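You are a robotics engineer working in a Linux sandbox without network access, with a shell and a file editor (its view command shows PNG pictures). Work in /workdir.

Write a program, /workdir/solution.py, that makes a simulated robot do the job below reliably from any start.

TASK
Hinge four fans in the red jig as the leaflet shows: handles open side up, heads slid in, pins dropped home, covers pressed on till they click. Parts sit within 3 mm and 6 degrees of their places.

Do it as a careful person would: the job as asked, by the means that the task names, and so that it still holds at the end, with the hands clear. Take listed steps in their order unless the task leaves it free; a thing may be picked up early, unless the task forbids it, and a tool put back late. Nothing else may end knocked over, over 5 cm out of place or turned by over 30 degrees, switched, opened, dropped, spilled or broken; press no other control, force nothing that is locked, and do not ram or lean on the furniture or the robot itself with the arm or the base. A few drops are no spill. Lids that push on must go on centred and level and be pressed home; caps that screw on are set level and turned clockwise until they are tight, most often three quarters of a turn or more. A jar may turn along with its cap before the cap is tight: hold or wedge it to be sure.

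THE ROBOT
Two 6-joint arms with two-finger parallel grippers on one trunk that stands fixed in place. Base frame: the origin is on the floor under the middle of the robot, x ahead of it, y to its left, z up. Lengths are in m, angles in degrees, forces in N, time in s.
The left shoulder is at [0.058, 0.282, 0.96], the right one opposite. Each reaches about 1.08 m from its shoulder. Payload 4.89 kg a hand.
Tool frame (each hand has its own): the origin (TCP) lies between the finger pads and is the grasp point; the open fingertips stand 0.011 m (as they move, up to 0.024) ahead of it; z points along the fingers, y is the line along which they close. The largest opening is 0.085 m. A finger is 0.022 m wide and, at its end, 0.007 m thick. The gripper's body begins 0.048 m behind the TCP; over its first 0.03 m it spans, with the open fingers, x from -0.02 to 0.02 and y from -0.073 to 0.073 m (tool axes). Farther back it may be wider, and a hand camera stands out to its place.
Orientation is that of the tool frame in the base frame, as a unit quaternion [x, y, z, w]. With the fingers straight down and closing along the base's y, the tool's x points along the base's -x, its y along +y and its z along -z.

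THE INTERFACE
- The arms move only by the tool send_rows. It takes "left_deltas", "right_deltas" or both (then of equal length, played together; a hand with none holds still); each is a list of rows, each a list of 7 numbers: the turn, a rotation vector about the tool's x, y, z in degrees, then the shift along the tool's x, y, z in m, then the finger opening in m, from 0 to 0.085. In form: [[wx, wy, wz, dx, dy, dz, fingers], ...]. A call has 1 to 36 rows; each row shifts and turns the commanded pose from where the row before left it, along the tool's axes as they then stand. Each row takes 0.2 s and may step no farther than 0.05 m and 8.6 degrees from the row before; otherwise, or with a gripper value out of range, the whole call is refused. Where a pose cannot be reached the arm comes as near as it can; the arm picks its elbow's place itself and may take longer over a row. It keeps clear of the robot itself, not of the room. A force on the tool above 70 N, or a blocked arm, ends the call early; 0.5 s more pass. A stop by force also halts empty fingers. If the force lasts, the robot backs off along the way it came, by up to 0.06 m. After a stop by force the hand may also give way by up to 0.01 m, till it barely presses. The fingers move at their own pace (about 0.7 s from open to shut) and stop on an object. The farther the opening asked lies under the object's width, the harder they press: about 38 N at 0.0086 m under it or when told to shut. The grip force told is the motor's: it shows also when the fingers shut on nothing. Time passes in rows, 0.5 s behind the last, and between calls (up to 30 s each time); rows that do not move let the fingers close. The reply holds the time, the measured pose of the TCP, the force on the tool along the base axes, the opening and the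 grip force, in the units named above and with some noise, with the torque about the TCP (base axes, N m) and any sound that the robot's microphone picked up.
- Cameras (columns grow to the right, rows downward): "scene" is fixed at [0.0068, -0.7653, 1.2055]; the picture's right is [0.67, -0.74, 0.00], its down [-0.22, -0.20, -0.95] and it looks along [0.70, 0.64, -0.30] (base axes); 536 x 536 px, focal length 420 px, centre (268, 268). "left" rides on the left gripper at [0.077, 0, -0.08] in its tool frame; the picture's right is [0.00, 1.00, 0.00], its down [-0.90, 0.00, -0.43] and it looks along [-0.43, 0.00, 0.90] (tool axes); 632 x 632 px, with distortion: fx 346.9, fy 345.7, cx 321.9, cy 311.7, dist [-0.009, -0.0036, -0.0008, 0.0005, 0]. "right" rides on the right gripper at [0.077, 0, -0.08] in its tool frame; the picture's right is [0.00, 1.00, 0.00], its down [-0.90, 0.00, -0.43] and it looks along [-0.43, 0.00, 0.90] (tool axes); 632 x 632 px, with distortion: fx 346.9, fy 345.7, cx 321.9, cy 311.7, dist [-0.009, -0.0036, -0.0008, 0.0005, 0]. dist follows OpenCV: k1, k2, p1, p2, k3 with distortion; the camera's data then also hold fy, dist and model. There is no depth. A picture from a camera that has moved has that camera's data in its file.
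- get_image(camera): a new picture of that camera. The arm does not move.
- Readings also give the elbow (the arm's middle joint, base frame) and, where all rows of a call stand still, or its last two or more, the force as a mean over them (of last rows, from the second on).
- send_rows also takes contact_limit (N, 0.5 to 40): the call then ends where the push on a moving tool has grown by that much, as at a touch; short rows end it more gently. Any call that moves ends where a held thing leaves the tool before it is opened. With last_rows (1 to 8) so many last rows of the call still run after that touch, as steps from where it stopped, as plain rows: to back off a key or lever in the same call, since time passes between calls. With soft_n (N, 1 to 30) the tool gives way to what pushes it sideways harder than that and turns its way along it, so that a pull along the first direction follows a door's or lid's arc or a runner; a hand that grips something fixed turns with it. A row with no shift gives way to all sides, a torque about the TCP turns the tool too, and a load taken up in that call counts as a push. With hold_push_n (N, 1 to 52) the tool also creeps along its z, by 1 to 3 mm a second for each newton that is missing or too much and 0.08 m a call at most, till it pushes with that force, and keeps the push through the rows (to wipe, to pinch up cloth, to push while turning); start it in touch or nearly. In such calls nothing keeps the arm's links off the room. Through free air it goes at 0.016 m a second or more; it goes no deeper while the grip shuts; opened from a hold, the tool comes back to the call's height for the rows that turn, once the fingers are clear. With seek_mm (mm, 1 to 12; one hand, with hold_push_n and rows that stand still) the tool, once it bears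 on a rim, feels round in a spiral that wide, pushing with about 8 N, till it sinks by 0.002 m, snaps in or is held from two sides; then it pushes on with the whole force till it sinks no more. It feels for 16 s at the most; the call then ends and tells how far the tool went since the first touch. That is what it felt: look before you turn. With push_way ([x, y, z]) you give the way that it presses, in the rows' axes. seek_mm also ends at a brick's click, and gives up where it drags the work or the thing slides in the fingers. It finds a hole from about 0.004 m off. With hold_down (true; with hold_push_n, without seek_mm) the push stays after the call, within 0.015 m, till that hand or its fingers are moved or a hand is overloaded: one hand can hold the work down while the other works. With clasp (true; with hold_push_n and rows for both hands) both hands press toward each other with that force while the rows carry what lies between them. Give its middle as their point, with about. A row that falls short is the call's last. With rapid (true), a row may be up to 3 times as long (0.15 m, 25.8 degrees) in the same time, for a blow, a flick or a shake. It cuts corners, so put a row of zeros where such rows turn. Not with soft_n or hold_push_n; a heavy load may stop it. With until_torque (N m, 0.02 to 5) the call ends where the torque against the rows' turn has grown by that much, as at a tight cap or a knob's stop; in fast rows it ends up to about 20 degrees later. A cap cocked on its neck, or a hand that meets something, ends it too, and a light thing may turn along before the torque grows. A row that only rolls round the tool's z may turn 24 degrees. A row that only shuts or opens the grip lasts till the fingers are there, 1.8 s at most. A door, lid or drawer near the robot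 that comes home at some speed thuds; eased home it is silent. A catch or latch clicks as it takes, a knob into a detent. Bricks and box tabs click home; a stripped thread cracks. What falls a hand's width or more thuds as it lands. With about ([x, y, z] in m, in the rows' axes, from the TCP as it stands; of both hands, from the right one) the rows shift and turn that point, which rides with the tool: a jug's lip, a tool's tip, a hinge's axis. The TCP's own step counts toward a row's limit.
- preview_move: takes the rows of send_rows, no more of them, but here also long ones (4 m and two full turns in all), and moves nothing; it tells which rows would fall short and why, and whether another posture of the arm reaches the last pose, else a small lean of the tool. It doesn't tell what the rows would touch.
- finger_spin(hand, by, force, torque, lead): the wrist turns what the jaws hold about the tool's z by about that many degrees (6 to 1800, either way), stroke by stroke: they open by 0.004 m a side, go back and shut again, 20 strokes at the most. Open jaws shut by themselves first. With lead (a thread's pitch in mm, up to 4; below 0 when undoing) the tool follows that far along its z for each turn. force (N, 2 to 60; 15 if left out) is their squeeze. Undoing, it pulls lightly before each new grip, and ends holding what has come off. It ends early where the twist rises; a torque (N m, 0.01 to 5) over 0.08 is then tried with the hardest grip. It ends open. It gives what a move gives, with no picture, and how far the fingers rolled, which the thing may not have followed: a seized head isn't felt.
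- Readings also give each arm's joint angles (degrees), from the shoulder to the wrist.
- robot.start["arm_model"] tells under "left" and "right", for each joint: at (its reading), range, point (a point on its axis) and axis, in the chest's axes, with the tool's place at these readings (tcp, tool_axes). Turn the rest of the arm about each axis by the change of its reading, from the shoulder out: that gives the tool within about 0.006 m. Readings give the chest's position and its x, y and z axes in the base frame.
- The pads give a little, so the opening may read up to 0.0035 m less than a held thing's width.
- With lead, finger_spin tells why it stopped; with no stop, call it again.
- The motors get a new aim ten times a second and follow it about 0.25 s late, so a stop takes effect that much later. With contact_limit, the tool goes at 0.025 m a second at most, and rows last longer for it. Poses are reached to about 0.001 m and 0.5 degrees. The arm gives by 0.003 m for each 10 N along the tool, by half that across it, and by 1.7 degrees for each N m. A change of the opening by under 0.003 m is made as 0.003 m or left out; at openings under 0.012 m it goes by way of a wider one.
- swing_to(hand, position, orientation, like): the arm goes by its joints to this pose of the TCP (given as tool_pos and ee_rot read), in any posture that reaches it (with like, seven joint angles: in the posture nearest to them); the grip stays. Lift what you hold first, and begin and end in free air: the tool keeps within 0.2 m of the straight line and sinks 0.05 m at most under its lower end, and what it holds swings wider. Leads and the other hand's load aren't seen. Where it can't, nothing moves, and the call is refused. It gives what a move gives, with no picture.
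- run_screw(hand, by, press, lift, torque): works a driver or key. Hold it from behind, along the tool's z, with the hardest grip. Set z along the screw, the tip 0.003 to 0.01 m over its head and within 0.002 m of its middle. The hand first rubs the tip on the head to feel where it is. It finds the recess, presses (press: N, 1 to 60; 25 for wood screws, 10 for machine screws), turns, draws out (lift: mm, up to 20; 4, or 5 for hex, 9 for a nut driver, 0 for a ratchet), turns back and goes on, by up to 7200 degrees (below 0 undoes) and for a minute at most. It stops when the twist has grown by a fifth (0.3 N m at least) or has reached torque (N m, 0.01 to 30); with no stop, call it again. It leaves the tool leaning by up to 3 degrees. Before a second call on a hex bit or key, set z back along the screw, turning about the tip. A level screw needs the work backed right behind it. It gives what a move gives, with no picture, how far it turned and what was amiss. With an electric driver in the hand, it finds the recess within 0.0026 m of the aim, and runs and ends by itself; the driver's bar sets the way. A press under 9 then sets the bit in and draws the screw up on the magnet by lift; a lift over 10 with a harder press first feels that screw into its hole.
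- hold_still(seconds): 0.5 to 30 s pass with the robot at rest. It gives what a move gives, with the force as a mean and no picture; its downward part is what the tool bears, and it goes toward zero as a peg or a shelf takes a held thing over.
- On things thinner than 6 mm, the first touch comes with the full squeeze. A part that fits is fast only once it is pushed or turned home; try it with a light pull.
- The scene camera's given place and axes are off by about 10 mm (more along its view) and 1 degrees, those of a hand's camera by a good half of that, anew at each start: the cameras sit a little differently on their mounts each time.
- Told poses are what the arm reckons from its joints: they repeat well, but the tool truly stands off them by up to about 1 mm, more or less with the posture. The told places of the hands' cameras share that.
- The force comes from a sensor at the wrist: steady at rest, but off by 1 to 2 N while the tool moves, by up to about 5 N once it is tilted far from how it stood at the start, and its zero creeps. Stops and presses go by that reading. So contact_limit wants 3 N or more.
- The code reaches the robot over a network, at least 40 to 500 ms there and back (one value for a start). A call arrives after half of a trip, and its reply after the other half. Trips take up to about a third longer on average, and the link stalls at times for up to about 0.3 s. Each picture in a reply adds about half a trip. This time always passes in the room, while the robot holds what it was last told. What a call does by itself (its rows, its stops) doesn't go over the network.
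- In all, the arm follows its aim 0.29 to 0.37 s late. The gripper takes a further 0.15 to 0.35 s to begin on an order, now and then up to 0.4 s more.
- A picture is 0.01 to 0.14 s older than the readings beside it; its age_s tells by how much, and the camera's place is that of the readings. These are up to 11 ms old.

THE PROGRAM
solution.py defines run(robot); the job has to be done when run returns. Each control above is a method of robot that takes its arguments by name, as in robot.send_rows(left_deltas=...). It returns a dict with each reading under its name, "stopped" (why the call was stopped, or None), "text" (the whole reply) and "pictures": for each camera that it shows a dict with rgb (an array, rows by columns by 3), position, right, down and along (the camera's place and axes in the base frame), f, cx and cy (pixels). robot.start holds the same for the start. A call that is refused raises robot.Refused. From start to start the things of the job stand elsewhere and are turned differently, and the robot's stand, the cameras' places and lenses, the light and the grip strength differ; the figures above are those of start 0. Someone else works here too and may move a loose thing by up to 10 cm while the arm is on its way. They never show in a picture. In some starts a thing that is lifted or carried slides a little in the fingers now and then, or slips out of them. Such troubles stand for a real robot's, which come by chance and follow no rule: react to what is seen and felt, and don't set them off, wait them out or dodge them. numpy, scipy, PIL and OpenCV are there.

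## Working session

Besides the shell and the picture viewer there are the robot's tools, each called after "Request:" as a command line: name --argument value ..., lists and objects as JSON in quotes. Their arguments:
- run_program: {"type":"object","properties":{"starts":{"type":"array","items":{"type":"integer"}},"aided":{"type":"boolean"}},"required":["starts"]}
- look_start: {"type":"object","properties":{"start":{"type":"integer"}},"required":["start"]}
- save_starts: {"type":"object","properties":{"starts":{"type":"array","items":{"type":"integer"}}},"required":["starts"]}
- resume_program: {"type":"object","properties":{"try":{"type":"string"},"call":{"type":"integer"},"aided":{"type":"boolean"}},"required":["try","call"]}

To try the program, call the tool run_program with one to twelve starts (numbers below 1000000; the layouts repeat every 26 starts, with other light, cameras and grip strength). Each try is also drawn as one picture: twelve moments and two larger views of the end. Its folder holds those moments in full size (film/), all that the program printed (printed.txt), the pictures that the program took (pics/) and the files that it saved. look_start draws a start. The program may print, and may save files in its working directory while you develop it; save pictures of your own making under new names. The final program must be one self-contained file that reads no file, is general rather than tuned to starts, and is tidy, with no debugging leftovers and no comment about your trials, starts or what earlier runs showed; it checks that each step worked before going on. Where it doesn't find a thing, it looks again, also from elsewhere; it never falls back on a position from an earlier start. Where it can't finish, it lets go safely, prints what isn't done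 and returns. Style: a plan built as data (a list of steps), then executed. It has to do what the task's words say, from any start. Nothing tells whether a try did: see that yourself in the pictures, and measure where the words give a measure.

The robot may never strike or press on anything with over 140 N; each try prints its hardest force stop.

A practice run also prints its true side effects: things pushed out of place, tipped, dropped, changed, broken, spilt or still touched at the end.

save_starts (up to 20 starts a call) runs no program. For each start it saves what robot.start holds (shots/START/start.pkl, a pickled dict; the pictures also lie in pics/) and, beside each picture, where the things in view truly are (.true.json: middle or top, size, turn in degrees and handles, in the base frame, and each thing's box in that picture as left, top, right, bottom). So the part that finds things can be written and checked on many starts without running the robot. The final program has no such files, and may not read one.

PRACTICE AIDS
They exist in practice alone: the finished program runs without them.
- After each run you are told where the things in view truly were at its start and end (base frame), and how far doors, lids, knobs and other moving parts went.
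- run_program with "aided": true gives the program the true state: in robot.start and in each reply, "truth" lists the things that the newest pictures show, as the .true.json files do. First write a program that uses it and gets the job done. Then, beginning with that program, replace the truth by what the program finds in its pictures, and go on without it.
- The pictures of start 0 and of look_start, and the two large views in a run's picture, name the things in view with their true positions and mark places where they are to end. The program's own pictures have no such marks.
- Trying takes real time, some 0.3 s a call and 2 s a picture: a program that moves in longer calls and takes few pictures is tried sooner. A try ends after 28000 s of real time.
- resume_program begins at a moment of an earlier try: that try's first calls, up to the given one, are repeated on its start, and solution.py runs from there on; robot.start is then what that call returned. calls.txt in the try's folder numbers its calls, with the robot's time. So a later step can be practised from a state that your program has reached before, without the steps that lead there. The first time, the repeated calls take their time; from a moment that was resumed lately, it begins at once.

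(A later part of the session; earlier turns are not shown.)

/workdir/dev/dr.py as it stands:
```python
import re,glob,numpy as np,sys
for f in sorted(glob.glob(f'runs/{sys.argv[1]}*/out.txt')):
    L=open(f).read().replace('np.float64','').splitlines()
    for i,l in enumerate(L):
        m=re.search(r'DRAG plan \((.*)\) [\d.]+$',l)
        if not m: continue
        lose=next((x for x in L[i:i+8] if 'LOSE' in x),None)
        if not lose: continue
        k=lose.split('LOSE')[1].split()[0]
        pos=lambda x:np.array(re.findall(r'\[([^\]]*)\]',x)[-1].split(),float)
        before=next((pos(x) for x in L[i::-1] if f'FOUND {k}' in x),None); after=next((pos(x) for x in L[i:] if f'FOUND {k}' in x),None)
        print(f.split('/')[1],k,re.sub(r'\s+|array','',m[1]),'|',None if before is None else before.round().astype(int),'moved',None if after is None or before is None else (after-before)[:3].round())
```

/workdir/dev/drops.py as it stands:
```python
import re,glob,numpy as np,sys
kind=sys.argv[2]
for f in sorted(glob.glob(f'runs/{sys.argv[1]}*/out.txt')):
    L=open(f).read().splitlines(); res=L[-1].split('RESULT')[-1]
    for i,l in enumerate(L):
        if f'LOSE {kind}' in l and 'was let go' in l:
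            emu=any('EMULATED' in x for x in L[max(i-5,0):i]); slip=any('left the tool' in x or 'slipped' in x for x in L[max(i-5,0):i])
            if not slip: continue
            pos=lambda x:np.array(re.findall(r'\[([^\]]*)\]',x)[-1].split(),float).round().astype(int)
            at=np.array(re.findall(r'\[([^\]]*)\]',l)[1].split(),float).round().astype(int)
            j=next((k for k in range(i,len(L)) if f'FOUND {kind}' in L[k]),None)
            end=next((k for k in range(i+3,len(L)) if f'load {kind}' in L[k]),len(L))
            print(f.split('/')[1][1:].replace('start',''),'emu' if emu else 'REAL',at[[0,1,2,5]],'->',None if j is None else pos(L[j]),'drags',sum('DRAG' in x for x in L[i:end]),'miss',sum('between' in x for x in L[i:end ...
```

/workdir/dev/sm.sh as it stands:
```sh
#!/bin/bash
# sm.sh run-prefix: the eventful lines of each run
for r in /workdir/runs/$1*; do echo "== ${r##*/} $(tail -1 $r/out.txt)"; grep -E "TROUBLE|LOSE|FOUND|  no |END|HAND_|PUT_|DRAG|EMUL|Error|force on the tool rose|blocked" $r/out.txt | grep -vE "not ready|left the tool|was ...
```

Request:
run_program --starts '[76,77,78,79,80,81]'

```text
start 76: the program ran to its end; ended at 1178 s after 477 calls; force stops 0; side effects: none; picture: runs/040_start76/film.png
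truly, at the start (base frame, m): open fan handle middle [0.847, -0.003, 0.779], turned 0.0 degrees; loose fan head middle [0.772, -0.489, 0.792], turned 4.0 degrees; hinge pin middle [0.657, -0.18, 0.78], turned -94.0 degrees; open fan handle middle [0.826, 0.043, 0.779], turned -1.0 degrees; loose fan head middle [0.897, -0.48, 0.792], turned 4.0 degrees; hinge pin middle [0.654, -0.22, 0.78], turned -94.0 degrees; open fan handle middle [0.917, 0.107, 0.779], turned 1.0 degrees; loose fan head middle [0.779, -0.579, 0.792], turned 4.0 degrees; hinge pin middle [0.652, -0.26, 0.78], turned -94.0 degrees; open fan handle middle [0.949, 0.147, 0.779], turned -177.0 degrees; loose fan head middle [0.903, -0.57, 0.792], turned 4.0 degrees; hinge pin middle [0.649, -0.299, 0.78], turned -94.0 degrees; grey handle cover middle [0.671, 0.016, 0.774], turned -1.0 degrees; grey handle cover middle [0.672, 0.067, 0.774], turned -1.0 degrees; grey handle cover middle [0.673, 0.118, 0.774], turned -1.0 degrees; grey handle cover middle [0.674, 0.169, 0.774], turned -2.0 degrees
truly, at the end (base frame, m): open fan handle middle [0.759, -0.355, 0.794], turned 0.0 degrees; loose fan head middle [0.836, -0.179, 0.794], turned -1.0 degrees; open fan handle middle [0.759, -0.265, 0.794], turned 0.0 degrees; loose fan head middle [0.836, -0.09, 0.794], turned 0.0 degrees; open fan handle middle [0.759, -0.175, 0.794], turned 0.0 degrees; loose fan head middle [0.836, -0.269, 0.794], turned 0.0 degrees; open fan handle middle [0.759, -0.085, 0.794], turned 0.0 degrees; loose fan head middle [0.836, -0.36, 0.794], turned 0.0 degrees; grey handle cover middle [0.759, -0.355, 0.814], turned 0.0 degrees; grey handle cover middle [0.759, -0.265, 0.814], turned 1.0 degrees; grey handle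 cover middle [0.759, -0.175, 0.814], turned 0.0 degrees; grey handle cover middle [0.759, -0.085, 0.814], turned 0.0 degrees; spray bottle middle [0.77, 0.4, 0.895], turned -90.0 degrees; pin block middle [0.653, -0.239, 0.769], turned -94.0 degrees
truly, parts that move: spray bottle trigger turns from 0 (shut) to 20 (open) degrees: -0 at the start, -0 to -0 on the way, -0 at the end; kitchen scale tare button slides from 0 (shut) to 2 (open) mm: -0 at the start, -0 to -0 on the way, -0 at the end

start 77: the program ran to its end; ended at 1111 s after 480 calls; force stops 0; side effects: none; picture: runs/040_start77/film.png
truly, at the start (base frame, m): open fan handle middle [0.937, 0.298, 0.779], turned -68.0 degrees; loose fan head middle [0.707, -0.363, 0.792], turned -8.0 degrees; hinge pin middle [0.643, -0.075, 0.78], turned -88.0 degrees; open fan handle middle [0.839, 0.164, 0.779], turned 2.0 degrees; loose fan head middle [0.831, -0.381, 0.792], turned -8.0 degrees; hinge pin middle [0.645, -0.115, 0.78], turned -88.0 degrees; open fan handle middle [0.838, 0.21, 0.779], turned 2.0 degrees; loose fan head middle [0.695, -0.452, 0.792], turned -8.0 degrees; hinge pin middle [0.646, -0.155, 0.78], turned -88.0 degrees; open fan handle middle [0.825, 0.336, 0.779], turned 56.0 degrees; loose fan head middle [0.818, -0.47, 0.792], turned -8.0 degrees; hinge pin middle [0.648, -0.195, 0.78], turned -88.0 degrees; grey handle cover middle [0.684, 0.135, 0.774], turned -9.0 degrees; grey handle cover middle [0.692, 0.185, 0.774], turned -9.0 degrees; grey handle cover middle [0.7, 0.236, 0.774], turned -9.0 degrees; grey handle cover middle [0.708, 0.286, 0.774], turned -10.0 degrees
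truly, at the end (base frame, m): open fan handle middle [0.759, 0.015, 0.794], turned 0.0 degrees; loose fan head middle [0.836, -0.08, 0.794], turned 0.0 degrees; open fan handle middle [0.759, -0.255, 0.794], turned 0.0 degrees; loose fan head middle [0.836, 0.01, 0.794], turned 0.0 degrees; open fan handle middle [0.759, -0.165, 0.794], turned 0.0 degrees; loose fan head middle [0.836, -0.26, 0.794], turned -1.0 degrees; open fan handle middle [0.759, -0.075, 0.794], turned 0.0 degrees; loose fan head middle [0.836, -0.169, 0.794], turned -1.0 degrees; grey handle cover middle [0.759, -0.255, 0.814], turned 0.0 degrees; grey handle cover middle [0.759, -0.165, 0.814], turned 1.0 degrees; grey handle cover middle [0.759, -0.075, 0.814], turned 1.0 degrees; grey handle cover middle [0.759, 0.015, 0.814], turned 0.0 degrees; spray bottle middle [0.77, 0.5, 0.895], turned -90.0 degrees
truly, parts that move: kitchen scale tare button slides from 0 (shut) to 2 (open) mm: -0 at the start, -0 to -0 on the way, -0 at the end; spray bottle trigger turns from 0 (shut) to 20 (open) degrees: -0 at the start, -0 to -0 on the way, -0 at the end; carton flap turns from 0 (shut) to 150 (open) degrees: 100 at the start, 100 to 100 on the way, 100 at the end

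start 78: the program ran to its end; ended at 2012 s after 691 calls; force stops 0; side effects: none; picture: runs/040_start78/film.png
truly, at the start (base frame, m): open fan handle middle [0.908, 0.061, 0.779], turned 168.0 degrees; loose fan head middle [0.781, -0.412, 0.792], turned -2.0 degrees; hinge pin middle [0.685, -0.184, 0.78], turned -80.0 degrees; open fan handle middle [0.914, 0.118, 0.779], turned 0.0 degrees; loose fan head middle [0.906, -0.418, 0.792], turned -2.0 degrees; hinge pin middle [0.691, -0.224, 0.78], turned -80.0 degrees; open fan handle middle [1.023, 0.201, 0.779], turned 62.0 degrees; loose fan head middle [0.778, -0.502, 0.792], turned -2.0 degrees; hinge pin middle [0.698, -0.263, 0.78], turned -80.0 degrees; open fan handle middle [0.918, 0.305, 0.779], turned 175.0 degrees; loose fan head middle [0.902, -0.508, 0.792], turned -2.0 degrees; hinge pin middle [0.705, -0.303, 0.78], turned -80.0 degrees; grey handle cover middle [0.739, 0.076, 0.774], turned 2.0 degrees; grey handle cover middle [0.738, 0.127, 0.774], turned 2.0 degrees; grey handle cover middle [0.736, 0.178, 0.774], turned 2.0 degrees; grey handle cover middle [0.735, 0.229, 0.774], turned 1.0 degrees
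truly, at the end (base frame, m): open fan handle middle [0.809, -0.305, 0.794], turned 0.0 degrees; loose fan head middle [0.886, -0.13, 0.794], turned 0.0 degrees; open fan handle middle [0.809, -0.215, 0.794], turned 0.0 degrees; loose fan head middle [0.886, -0.04, 0.794], turned 1.0 degrees; open fan handle middle [0.809, -0.125, 0.794], turned 0.0 degrees; loose fan head middle [0.886, -0.31, 0.794], turned 0.0 degrees; open fan handle middle [0.808, -0.036, 0.794], turned 0.0 degrees; loose fan head middle [0.886, -0.219, 0.794], turned 0.0 degrees; grey handle cover middle [0.809, -0.305, 0.814], turned 0.0 degrees; grey handle cover middle [0.809, -0.215, 0.814], turned 0.0 degrees; grey handle cover middle [0.809, -0.125, 0.814], turned -1.0 degrees; grey handle cover middle [0.808, -0.036, 0.814], turned 0.0 degrees; spray bottle middle [0.82, 0.45, 0.895], turned -90.0 degrees

start 79: the program ran to its end; ended at 1689 s after 693 calls; force stops 0; side effects: none; picture: runs/040_start79/film.png
truly, at the start (base frame, m): open fan handle middle [0.911, 0.05, 0.779], turned 0.0 degrees; loose fan head middle [0.819, -0.448, 0.792], turned 12.0 degrees; hinge pin middle [0.689, -0.178, 0.78], turned -100.0 degrees; open fan handle middle [0.877, 0.112, 0.779], turned 29.0 degrees; loose fan head middle [0.941, -0.422, 0.792], turned 12.0 degrees; hinge pin middle [0.682, -0.217, 0.78], turned -100.0 degrees; open fan handle middle [1.063, 0.175, 0.779], turned -111.0 degrees; loose fan head middle [0.838, -0.536, 0.792], turned 12.0 degrees; hinge pin middle [0.675, -0.257, 0.78], turned -100.0 degrees; open fan handle middle [0.926, 0.266, 0.779], turned -121.0 degrees; loose fan head middle [0.96, -0.51, 0.792], turned 12.0 degrees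; hinge pin middle [0.668, -0.296, 0.78], turned -100.0 degrees; grey handle cover middle [0.733, 0.069, 0.774], turned 1.0 degrees; grey handle cover middle [0.732, 0.12, 0.774], turned 1.0 degrees; grey handle cover middle [0.731, 0.171, 0.774], turned 1.0 degrees; grey handle cover middle [0.731, 0.222, 0.774], turned 0.0 degrees
truly, at the end (base frame, m): open fan handle middle [0.809, -0.305, 0.794], turned 0.0 degrees; loose fan head middle [0.886, -0.13, 0.794], turned 0.0 degrees; open fan handle middle [0.809, -0.215, 0.794], turned 0.0 degrees; loose fan head middle [0.887, -0.04, 0.794], turned 0.0 degrees; open fan handle middle [0.809, -0.036, 0.794], turned 0.0 degrees; loose fan head middle [0.886, -0.31, 0.794], turned -1.0 degrees; open fan handle middle [0.809, -0.125, 0.794], turned 0.0 degrees; loose fan head middle [0.886, -0.219, 0.794], turned 0.0 degrees; grey handle cover middle [0.809, -0.305, 0.814], turned 0.0 degrees; grey handle cover middle [0.809, -0.215, 0.814], turned 0.0 degrees; grey handle cover middle [0.809, -0.125, 0.814], turned -1.0 degrees; grey handle cover middle [0.809, -0.036, 0.814], turned 1.0 degrees; spray bottle trigger middle [0.82, 0.486, 0.985], turned to -0.0 degrees (shut 0.0, open 20.0); spray bottle middle [0.82, 0.45, 0.895], turned -90.0 degrees
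truly, parts that move: kitchen scale tare button slides from 0 (shut) to 2 (open) mm: -0 at the start, -0 to -0 on the way, -0 at the end; spray bottle trigger turns from 0 (shut) to 20 (open) degrees: -0 at the start, -0 to -0 on the way, -0 at the end; carton flap turns from 0 (shut) to 150 (open) degrees: 100 at the start, 100 to 100 on the way, 100 at the end

start 80: the program ran to its end; ended at 1778 s after 587 calls; force stops 0; side effects: none; picture: runs/040_start80/film.png
truly, at the start (base frame, m): open fan handle middle [0.834, 0.192, 0.779], turned 82.0 degrees; loose fan head middle [0.797, -0.489, 0.792], turned 4.0 degrees; hinge pin middle [0.71, -0.187, 0.78], turned -91.0 degrees; open fan handle middle [0.907, 0.085, 0.779], turned 22.0 degrees; loose fan head middle [0.922, -0.48, 0.792], turned 4.0 degrees; hinge pin middle [0.709, -0.227, 0.78], turned -91.0 degrees; open fan handle middle [0.817, 0.009, 0.779], turned -179.0 degrees; loose fan head middle [0.804, -0.579, 0.792], turned 4.0 degrees; hinge pin middle [0.708, -0.267, 0.78], turned -91.0 degrees; open fan handle middle [1.037, 0.175, 0.779], turned -83.0 degrees; loose fan head middle [0.929, -0.569, 0.792], turned 4.0 degrees; hinge pin middle [0.707, -0.307, 0.78], turned -91.0 degrees; grey handle cover middle [0.746, 0.056, 0.774], turned 5.0 degrees; grey handle cover middle [0.741, 0.106, 0.774], turned 5.0 degrees; grey handle cover middle [0.737, 0.157, 0.774], turned 5.0 degrees; grey handle cover middle [0.732, 0.208, 0.774], turned 4.0 degrees
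truly, at the end (base frame, m): open fan handle middle [0.809, -0.175, 0.794], turned 0.0 degrees; loose fan head middle [0.886, -0.18, 0.794], turned 0.0 degrees; hinge pin middle [0.855, -0.085, 0.797], turned -93.0 degrees; open fan handle middle [0.808, -0.265, 0.794], turned 0.0 degrees; loose fan head middle [0.886, -0.089, 0.794], turned -1.0 degrees; open fan handle middle [0.808, -0.355, 0.794], turned 0.0 degrees; loose fan head middle [0.885, -0.359, 0.794], turned 0.0 degrees; open fan handle middle [0.809, -0.085, 0.794], turned 0.0 degrees; loose fan head middle [0.885, -0.27, 0.794], turned 0.0 degrees; hinge pin middle [0.736, -0.256, 0.763], turned -15.0 degrees; grey handle cover middle [0.809, -0.175, 0.814], turned 0.0 degrees; grey handle cover middle [0.809, -0.085, 0.814], turned 0.0 degrees; grey handle cover middle [0.737, 0.157, 0.774], turned 5.0 degrees; grey handle cover middle [0.732, 0.208, 0.774], turned 4.0 degrees; spray bottle trigger middle [0.82, 0.436, 0.985], turned to -0.0 degrees (shut 0.0, open 20.0); spray bottle middle [0.82, 0.4, 0.895], turned -90.0 degrees
truly, parts that move: kitchen scale tare button slides from 0 (shut) to 2 (open) mm: -0 at the start, -0 to -0 on the way, -0 at the end; spray bottle trigger turns from 0 (shut) to 20 (open) degrees: -0 at the start, -0 to -0 on the way, -0 at the end
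Not done: mount Pin -45.0 - no loose pin is within reach
Not done: press_home Pin -45.0 - no pin lies in the lane
Not done: mount Pin -135.0 - no loose pin is within reach
Not done: press_home Pin -135.0 - no pin lies in the lane
Not done: mount Cover -135.0 - the lane is not ready for it
Not done: press_home Cover -135.0 - the lane is not ready for it
Not done: mount Cover -45.0 - the lane is not ready for it
Not done: press_home Cover -45.0 - the lane is not ready for it

start 81: the program ran to its end; ended at 918 s after 431 calls; force stops 0; side effects: none; picture: runs/040_start81/film.png
truly, at the start (base frame, m): open fan handle middle [0.882, 0.026, 0.779], turned 106.0 degrees; loose fan head middle [0.758, -0.553, 0.792], turned 3.0 degrees; hinge pin middle [0.676, -0.283, 0.78], turned -85.0 degrees; open fan handle middle [1.021, 0.049, 0.779], turned 15.0 degrees; loose fan head middle [0.882, -0.548, 0.792], turned 3.0 degrees; hinge pin middle [0.679, -0.323, 0.78], turned -85.0 degrees; open fan handle middle [0.935, 0.196, 0.779], turned -148.0 degrees; loose fan head middle [0.762, -0.643, 0.792], turned 3.0 degrees; hinge pin middle [0.682, -0.363, 0.78], turned -85.0 degrees; open fan handle middle [0.915, 0.116, 0.779], turned 6.0 degrees; loose fan head middle [0.886, -0.638, 0.792], turned 3.0 degrees; hinge pin middle [0.685, -0.403, 0.78], turned -85.0 degrees; grey handle cover middle [0.747, -0.05, 0.774], turned 7.0 degrees; grey handle cover middle [0.741, 0.001, 0.774], turned 7.0 degrees; grey handle cover middle [0.735, 0.051, 0.774], turned 7.0 degrees; grey handle cover middle [0.729, 0.102, 0.774], turned 6.0 degrees
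truly, at the end (base frame, m): open fan handle middle [0.809, -0.225, 0.794], turned 0.0 degrees; loose fan head middle [0.886, -0.23, 0.794], turned 0.0 degrees; hinge pin middle [0.855, -0.135, 0.797], turned -53.0 degrees; open fan handle middle [0.809, -0.315, 0.794], turned 0.0 degrees; loose fan head middle [0.886, -0.14, 0.794], turned 0.0 degrees; open fan handle middle [0.809, -0.135, 0.794], turned 0.0 degrees; loose fan head middle [0.886, -0.41, 0.794], turned 0.0 degrees; open fan handle middle [0.809, -0.406, 0.794], turned 0.0 degrees; loose fan head middle [0.886, -0.32, 0.794], turned 0.0 degrees; grey handle cover middle [0.809, -0.406, 0.814], turned 1.0 degrees; grey handle cover middle [0.809, -0.315, 0.814], turned 1.0 degrees; grey handle cover middle [0.809, -0.225, 0.814], turned 1.0 degrees; grey handle cover middle [0.809, -0.135, 0.814], turned 1.0 degrees; pin block middle [0.68, -0.343, 0.769], turned -85.0 degrees; spray bottle middle [0.82, 0.35, 0.895], turned -90.0 degrees
truly, parts that move: kitchen scale tare button slides from 0 (shut) to 2 (open) mm: -0 at the start, -0 to -0 on the way, -0 at the end; spray bottle trigger turns from 0 (shut) to 20 (open) degrees: -0 at the start, -0 to -0 on the way, -0 at the end
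```

```bash
cd /workdir; for k in handle head pin cover; do echo $k $(python3 dev/drops.py 040 $k | wc -l); done; python3 dev/drops.py 040 pin | sed 's/  */ /g'; W=150 N=200 dev/sm.sh 040_start80 | awk '/DROP pin/{f=1} f' | head -36; python3 dev/dr.py 040 | cut -c1-170
```

```text
handle 5
head 5
pin 14
cover 6
40_76 emu [-34 171 65 0] -> [-83 202 4 0 -87 -92] drags 0 miss 0 32 of 32
40_76 emu [ 45 -135 101 0] -> [ 45 -175 9 0 -87 176] drags 0 miss 0 32 of 32
40_78 emu [ 46 45 100 0] -> [ 73 -9 10 0 -87 149] drags 1 miss 0 32 of 32
40_78 emu [ 46 -45 101 0] -> [ 76 -6 10 0 -86 176] drags 1 miss 0 32 of 32
40_78 emu [ -65 -172 65 0] -> [ -75 -169 4 0 -87 108] drags 1 miss 2 32 of 32
40_79 REAL [ 36 166 97 0] -> [-20 172 40 20 -13 -5] drags 0 miss 1 32 of 32
40_79 REAL [ -7 206 9 -4] -> [ -7 205 4 0 -87 0] drags 0 miss 1 32 of 32
40_79 emu [-85 -46 61 0] -> [-127 -47 37 0 0 0] drags 0 miss 0 32 of 32
40_79 emu [-134 -86 66 0] -> [-133 -87 37 0 0 0] drags 0 miss 0 32 of 32
40_79 emu [ -85 -157 49 0] -> [-114 -126 33 0 0 0] drags 0 miss 0 32 of 32
40_80 emu [-34 0 53 0] -> [-72 26 4 0 -87 -98] drags 6 miss 0 24 of 32
40_80 emu [-86 0 65 0] -> [ -70 -20 4 0 -87 -105] drags 6 miss 0 24 of 32
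40_81 emu [-131 -53 66 0] -> [-130 -53 37 0 0 0] drags 0 miss 0 32 of 32
40_81 emu [-124 -133 66 0] -> [-124 -132 37 0 0 0] drags 0 miss 0 32 of 32
307 DROP pin
322 FOUND pin v87-91 [-34. -0. 15.] [-72.1 26.3 3.6 0. -87.1 -98.1]
332 FOUND pin v92-96 [-74. 10. 15.] [-72.2 26. 3.3 -0. -87.3 -97. ]
332 DRAG plan ('right', ([-63.6, 7.2, 29.3, 29.1, -19.2, 85. ]), ([-1., -9., 0.]), True, (16.4)) 22.5
336 LOSE pin None [-72.8 17. 3.3 -0. -87.3 -97. ] had to be moved into the open (0.63, 406)
336 TROUBLE the pin had to be moved into the open
346 FOUND pin v97-101 [-75. 1. 15.] [-72.1 26.1 3.3 0. -87.3 -98. ]
346 DRAG plan ('right', ([-63.5, 7.3, 29.2, 29.1, -19.2, 85. ]), ([-1., -9., 0.]), True, (36.6)) 22.5
350 LOSE pin None [-72.7 17.1 3.3 0. -87.3 -98. ] had to be moved into the open (0.66, 393)
350 TROUBLE the pin had to be moved into the open
360 FOUND pin v102-106 [-75. 1. 15.] [-72.4 26.1 3.4 -0. -87.3 -97.4]
360 DRAG plan ('right', ([-72.8, 7.6, 32. , 29.1, -19.2, -5. ]), ([-1., -9., 0.]), True, (18.2)) 20.4
364 LOSE pin None [-73. 17.1 3.4 -0. -87.3 -97.4] had to be moved into the open (0.66, 397)
364 TROUBLE the pin had to be moved into the open
374 FOUND pin v107-111 [-75. 1. 15.] [-72.5 25.8 3.5 -0. -87.2 -97.5]
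374 DRAG plan ('right', ([-72.9, 7.4, 32.1, 29.1, -19.2, -5. ]), ([ -3., -15., 0.]), True, (37.9)) 20.2
378 LOSE pin None [-75.4 11.1 3.5 -0. -87.2 -97.5] had to be moved into the open (0.69, 418)
378 TROUBLE the pin had to be moved into the open
388 FOUND pin v112-116 [-78. -5. 15.] [-72.1 25.4 3.5 0. -87. -97.2]
388 DRAG plan ('right', ([-70. , 6.7, 31.1, 29.1, -19.2, -5. ]), ([ -3., -15., 0.]), True, (16.1)) 18.0
392 LOSE pin None [-75. 10.7 3.5 0. -87. -97.2] had to be moved into the open (0.93, 447)
392 TROUBLE the pin had to be moved into the open
402 FOUND pin v117-121 [-77. -5. 15.] [-73.3 25.6 3.4 0. -87.1 -96.8]
402 DRAG plan ('right', ([-64.7, 6.8, 29.3, 29.1, -19.2, 85. ]), ([ 1., -9., 0.]), True, (36.4)) 19.7
406 LOSE pin None [-72.7 16.6 3.4 0. -87.1 -96.8] had to be moved into the open (0.92, 444)
406 TROUBLE the pin had to be moved into the open
416 FOUND pin v122-126 [-75. 1. 15.] [-73.4 25.6 3.6 -0. -86.3 -96.9]
424 DROP pin
439 FOUND pin v129-133 [-86. 1. 15.] [ -70.3 -19.8 3.5 -0. -86.8 -105.2]
439 DRAG plan ('right', ([-74.5, -13.8, 32.9, -15.6, -19.8, 32.7]), ([ 1., 15., 0.]), True, (21.9)) 9.8
443 LOSE pin None [ -69.4 -4.8 3.5 -0. -86.8 -105.2] had to be moved into the open (0.95, 454)
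443 TROUBLE the pin had to be moved into the open
453 FOUND pin v134-138 [-74. -20. 15.] [ -69.8 -20.7 3.7 0. -86. -102.3]
453 DRAG plan ('right', ([-73.8, -14.7, 33.1, -15.6, -19.8, 32.7]), ([-1., 15., 0.]), True, (43.7)) 15.1
457 LOSE pin None [ -70.8 -5.8 3.7 0. -86. -102.3] had to be moved into the open (0.9, 440)
457 TROUBLE the pin had to be moved into the open
040_start78 pin 'right',([54.3,-2.,37.8,-29.1,19.2,85.]),([-29.,6.,0.]),True,(15.2) | [ 73  -9  10   0 -86 149] moved [-27.   7.   0.]
040_start78 pin 'right',([56.1,-3.9,37.2,-29.1,-19.2,65.]),([-29.,6.,0.]),True,(-6.2) | [ 75  -8  10   0 -86 174] moved [-21.   7.  -0.]
040_start78 pin 'right',([-76.6,-168.6,32.1,15.6,-19.8,-32.7]),([1.,-9.,0.]),True,(19.9) | [ -69 -165    4    0  -87  117] moved [-10. -19.  -0.]
040_start78 cover 'left',([-3.8,333.7,31.5,0.,0.,30.]),([10.,-11.,0.]),True,(-12.2) | [ -2 276   6   2   0  92] moved [ 1. -1.  0.]
040_start78 cover 'left',([-8.8,209.9,24.6,0.,0.,-30.]),([10.,49.,0.]),False,(-5.6) | [ -1 275   6  -1   0  92] moved [ 7. 42. -0.]
040_start80 pin 'right',([-63.6,7.2,29.3,29.1,-19.2,85.]),([-1.,-9.,0.]),True,(16.4) | [-72  26   3   0 -87 -97] moved [0. 0. 0.]
040_start80 pin 'right',([-63.5,7.3,29.2,29.1,-19.2,85.]),([-1.,-9.,0.]),True,(36.6) | [-72  26   3   0 -87 -98] moved [-0.  0.  0.]
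040_start80 pin 'right',([-72.8,7.6,32.,29.1,-19.2,-5.]),([-1.,-9.,0.]),True,(18.2) | [-72  26   3   0 -87 -97] moved [-0. -0.  0.]
040_start80 pin 'right',([-72.9,7.4,32.1,29.1,-19.2,-5.]),([-3.,-15.,0.]),True,(37.9) | [-72  26   4   0 -87 -98] moved [ 0. -0.  0.]
040_start80 pin 'right',([-70.,6.7,31.1,29.1,-19.2,-5.]),([-3.,-15.,0.]),True,(16.1) | [-72  25   4   0 -87 -97] moved [-1.  0. -0.]
040_start80 pin 'right',([-64.7,6.8,29.3,29.1,-19.2,85.]),([1.,-9.,0.]),True,(36.4) | [-73  26   3   0 -87 -97] moved [-0.  0.  0.]
040_start80 pin 'right',([-74.5,-13.8,32.9,-15.6,-19.8,32.7]),([1.,15.,0.]),True,(21.9) | [ -70  -20    4    0  -87 -105] moved [ 0. -1.  0.]
040_start80 pin 'right',([-73.8,-14.7,33.1,-15.6,-19.8,32.7]),([-1.,15.,0.]),True,(43.7) | [ -70  -21    4    0  -86 -102] moved [-0. -0. -0.]
040_start80 pin 'right',([-74.,-14.7,33.,15.6,19.8,-147.3]),([1.,15.,0.]),True,(24.0) | [ -70  -21    4    0  -87 -102] moved [-0. -1. -0.]
```

```bash
cd /workdir; ls; cat build.sh; ls src; wc -l src/*
```

```text
__pycache__
build.sh
dev
pics
runs
shots
solution.py
src
src_019
src_021
src_025
src_031
src_033
src_037
src_039
src_v1
start0
#!/bin/bash
# build.sh [dev files...]: the program's parts, then any development hooks
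cd /workdir; cat src/[a-z]_*.py > solution.py; cp solution.py dev/lib.py
for f in "$@"; do cat src/dev_$f.py >> solution.py; done
python3 -m py_compile solution.py && wc -l solution.py
a_geometry.py
b_shapes.py
c_vision.py
d_arm.py
dev_common.py
dev_drop.py
dev_gather.py
e_parts.py
f_find.py
g_moves.py
h_job.py
i_run.py
   181 src/a_geometry.py
   213 src/b_shapes.py
   217 src/c_vision.py
   212 src/d_arm.py
   100 src/dev_common.py
    31 src/dev_drop.py
    14 src/dev_gather.py
   347 src/e_parts.py
   234 src/f_find.py
   254 src/g_moves.py
   461 src/h_job.py
    41 src/i_run.py
  2305 total
```

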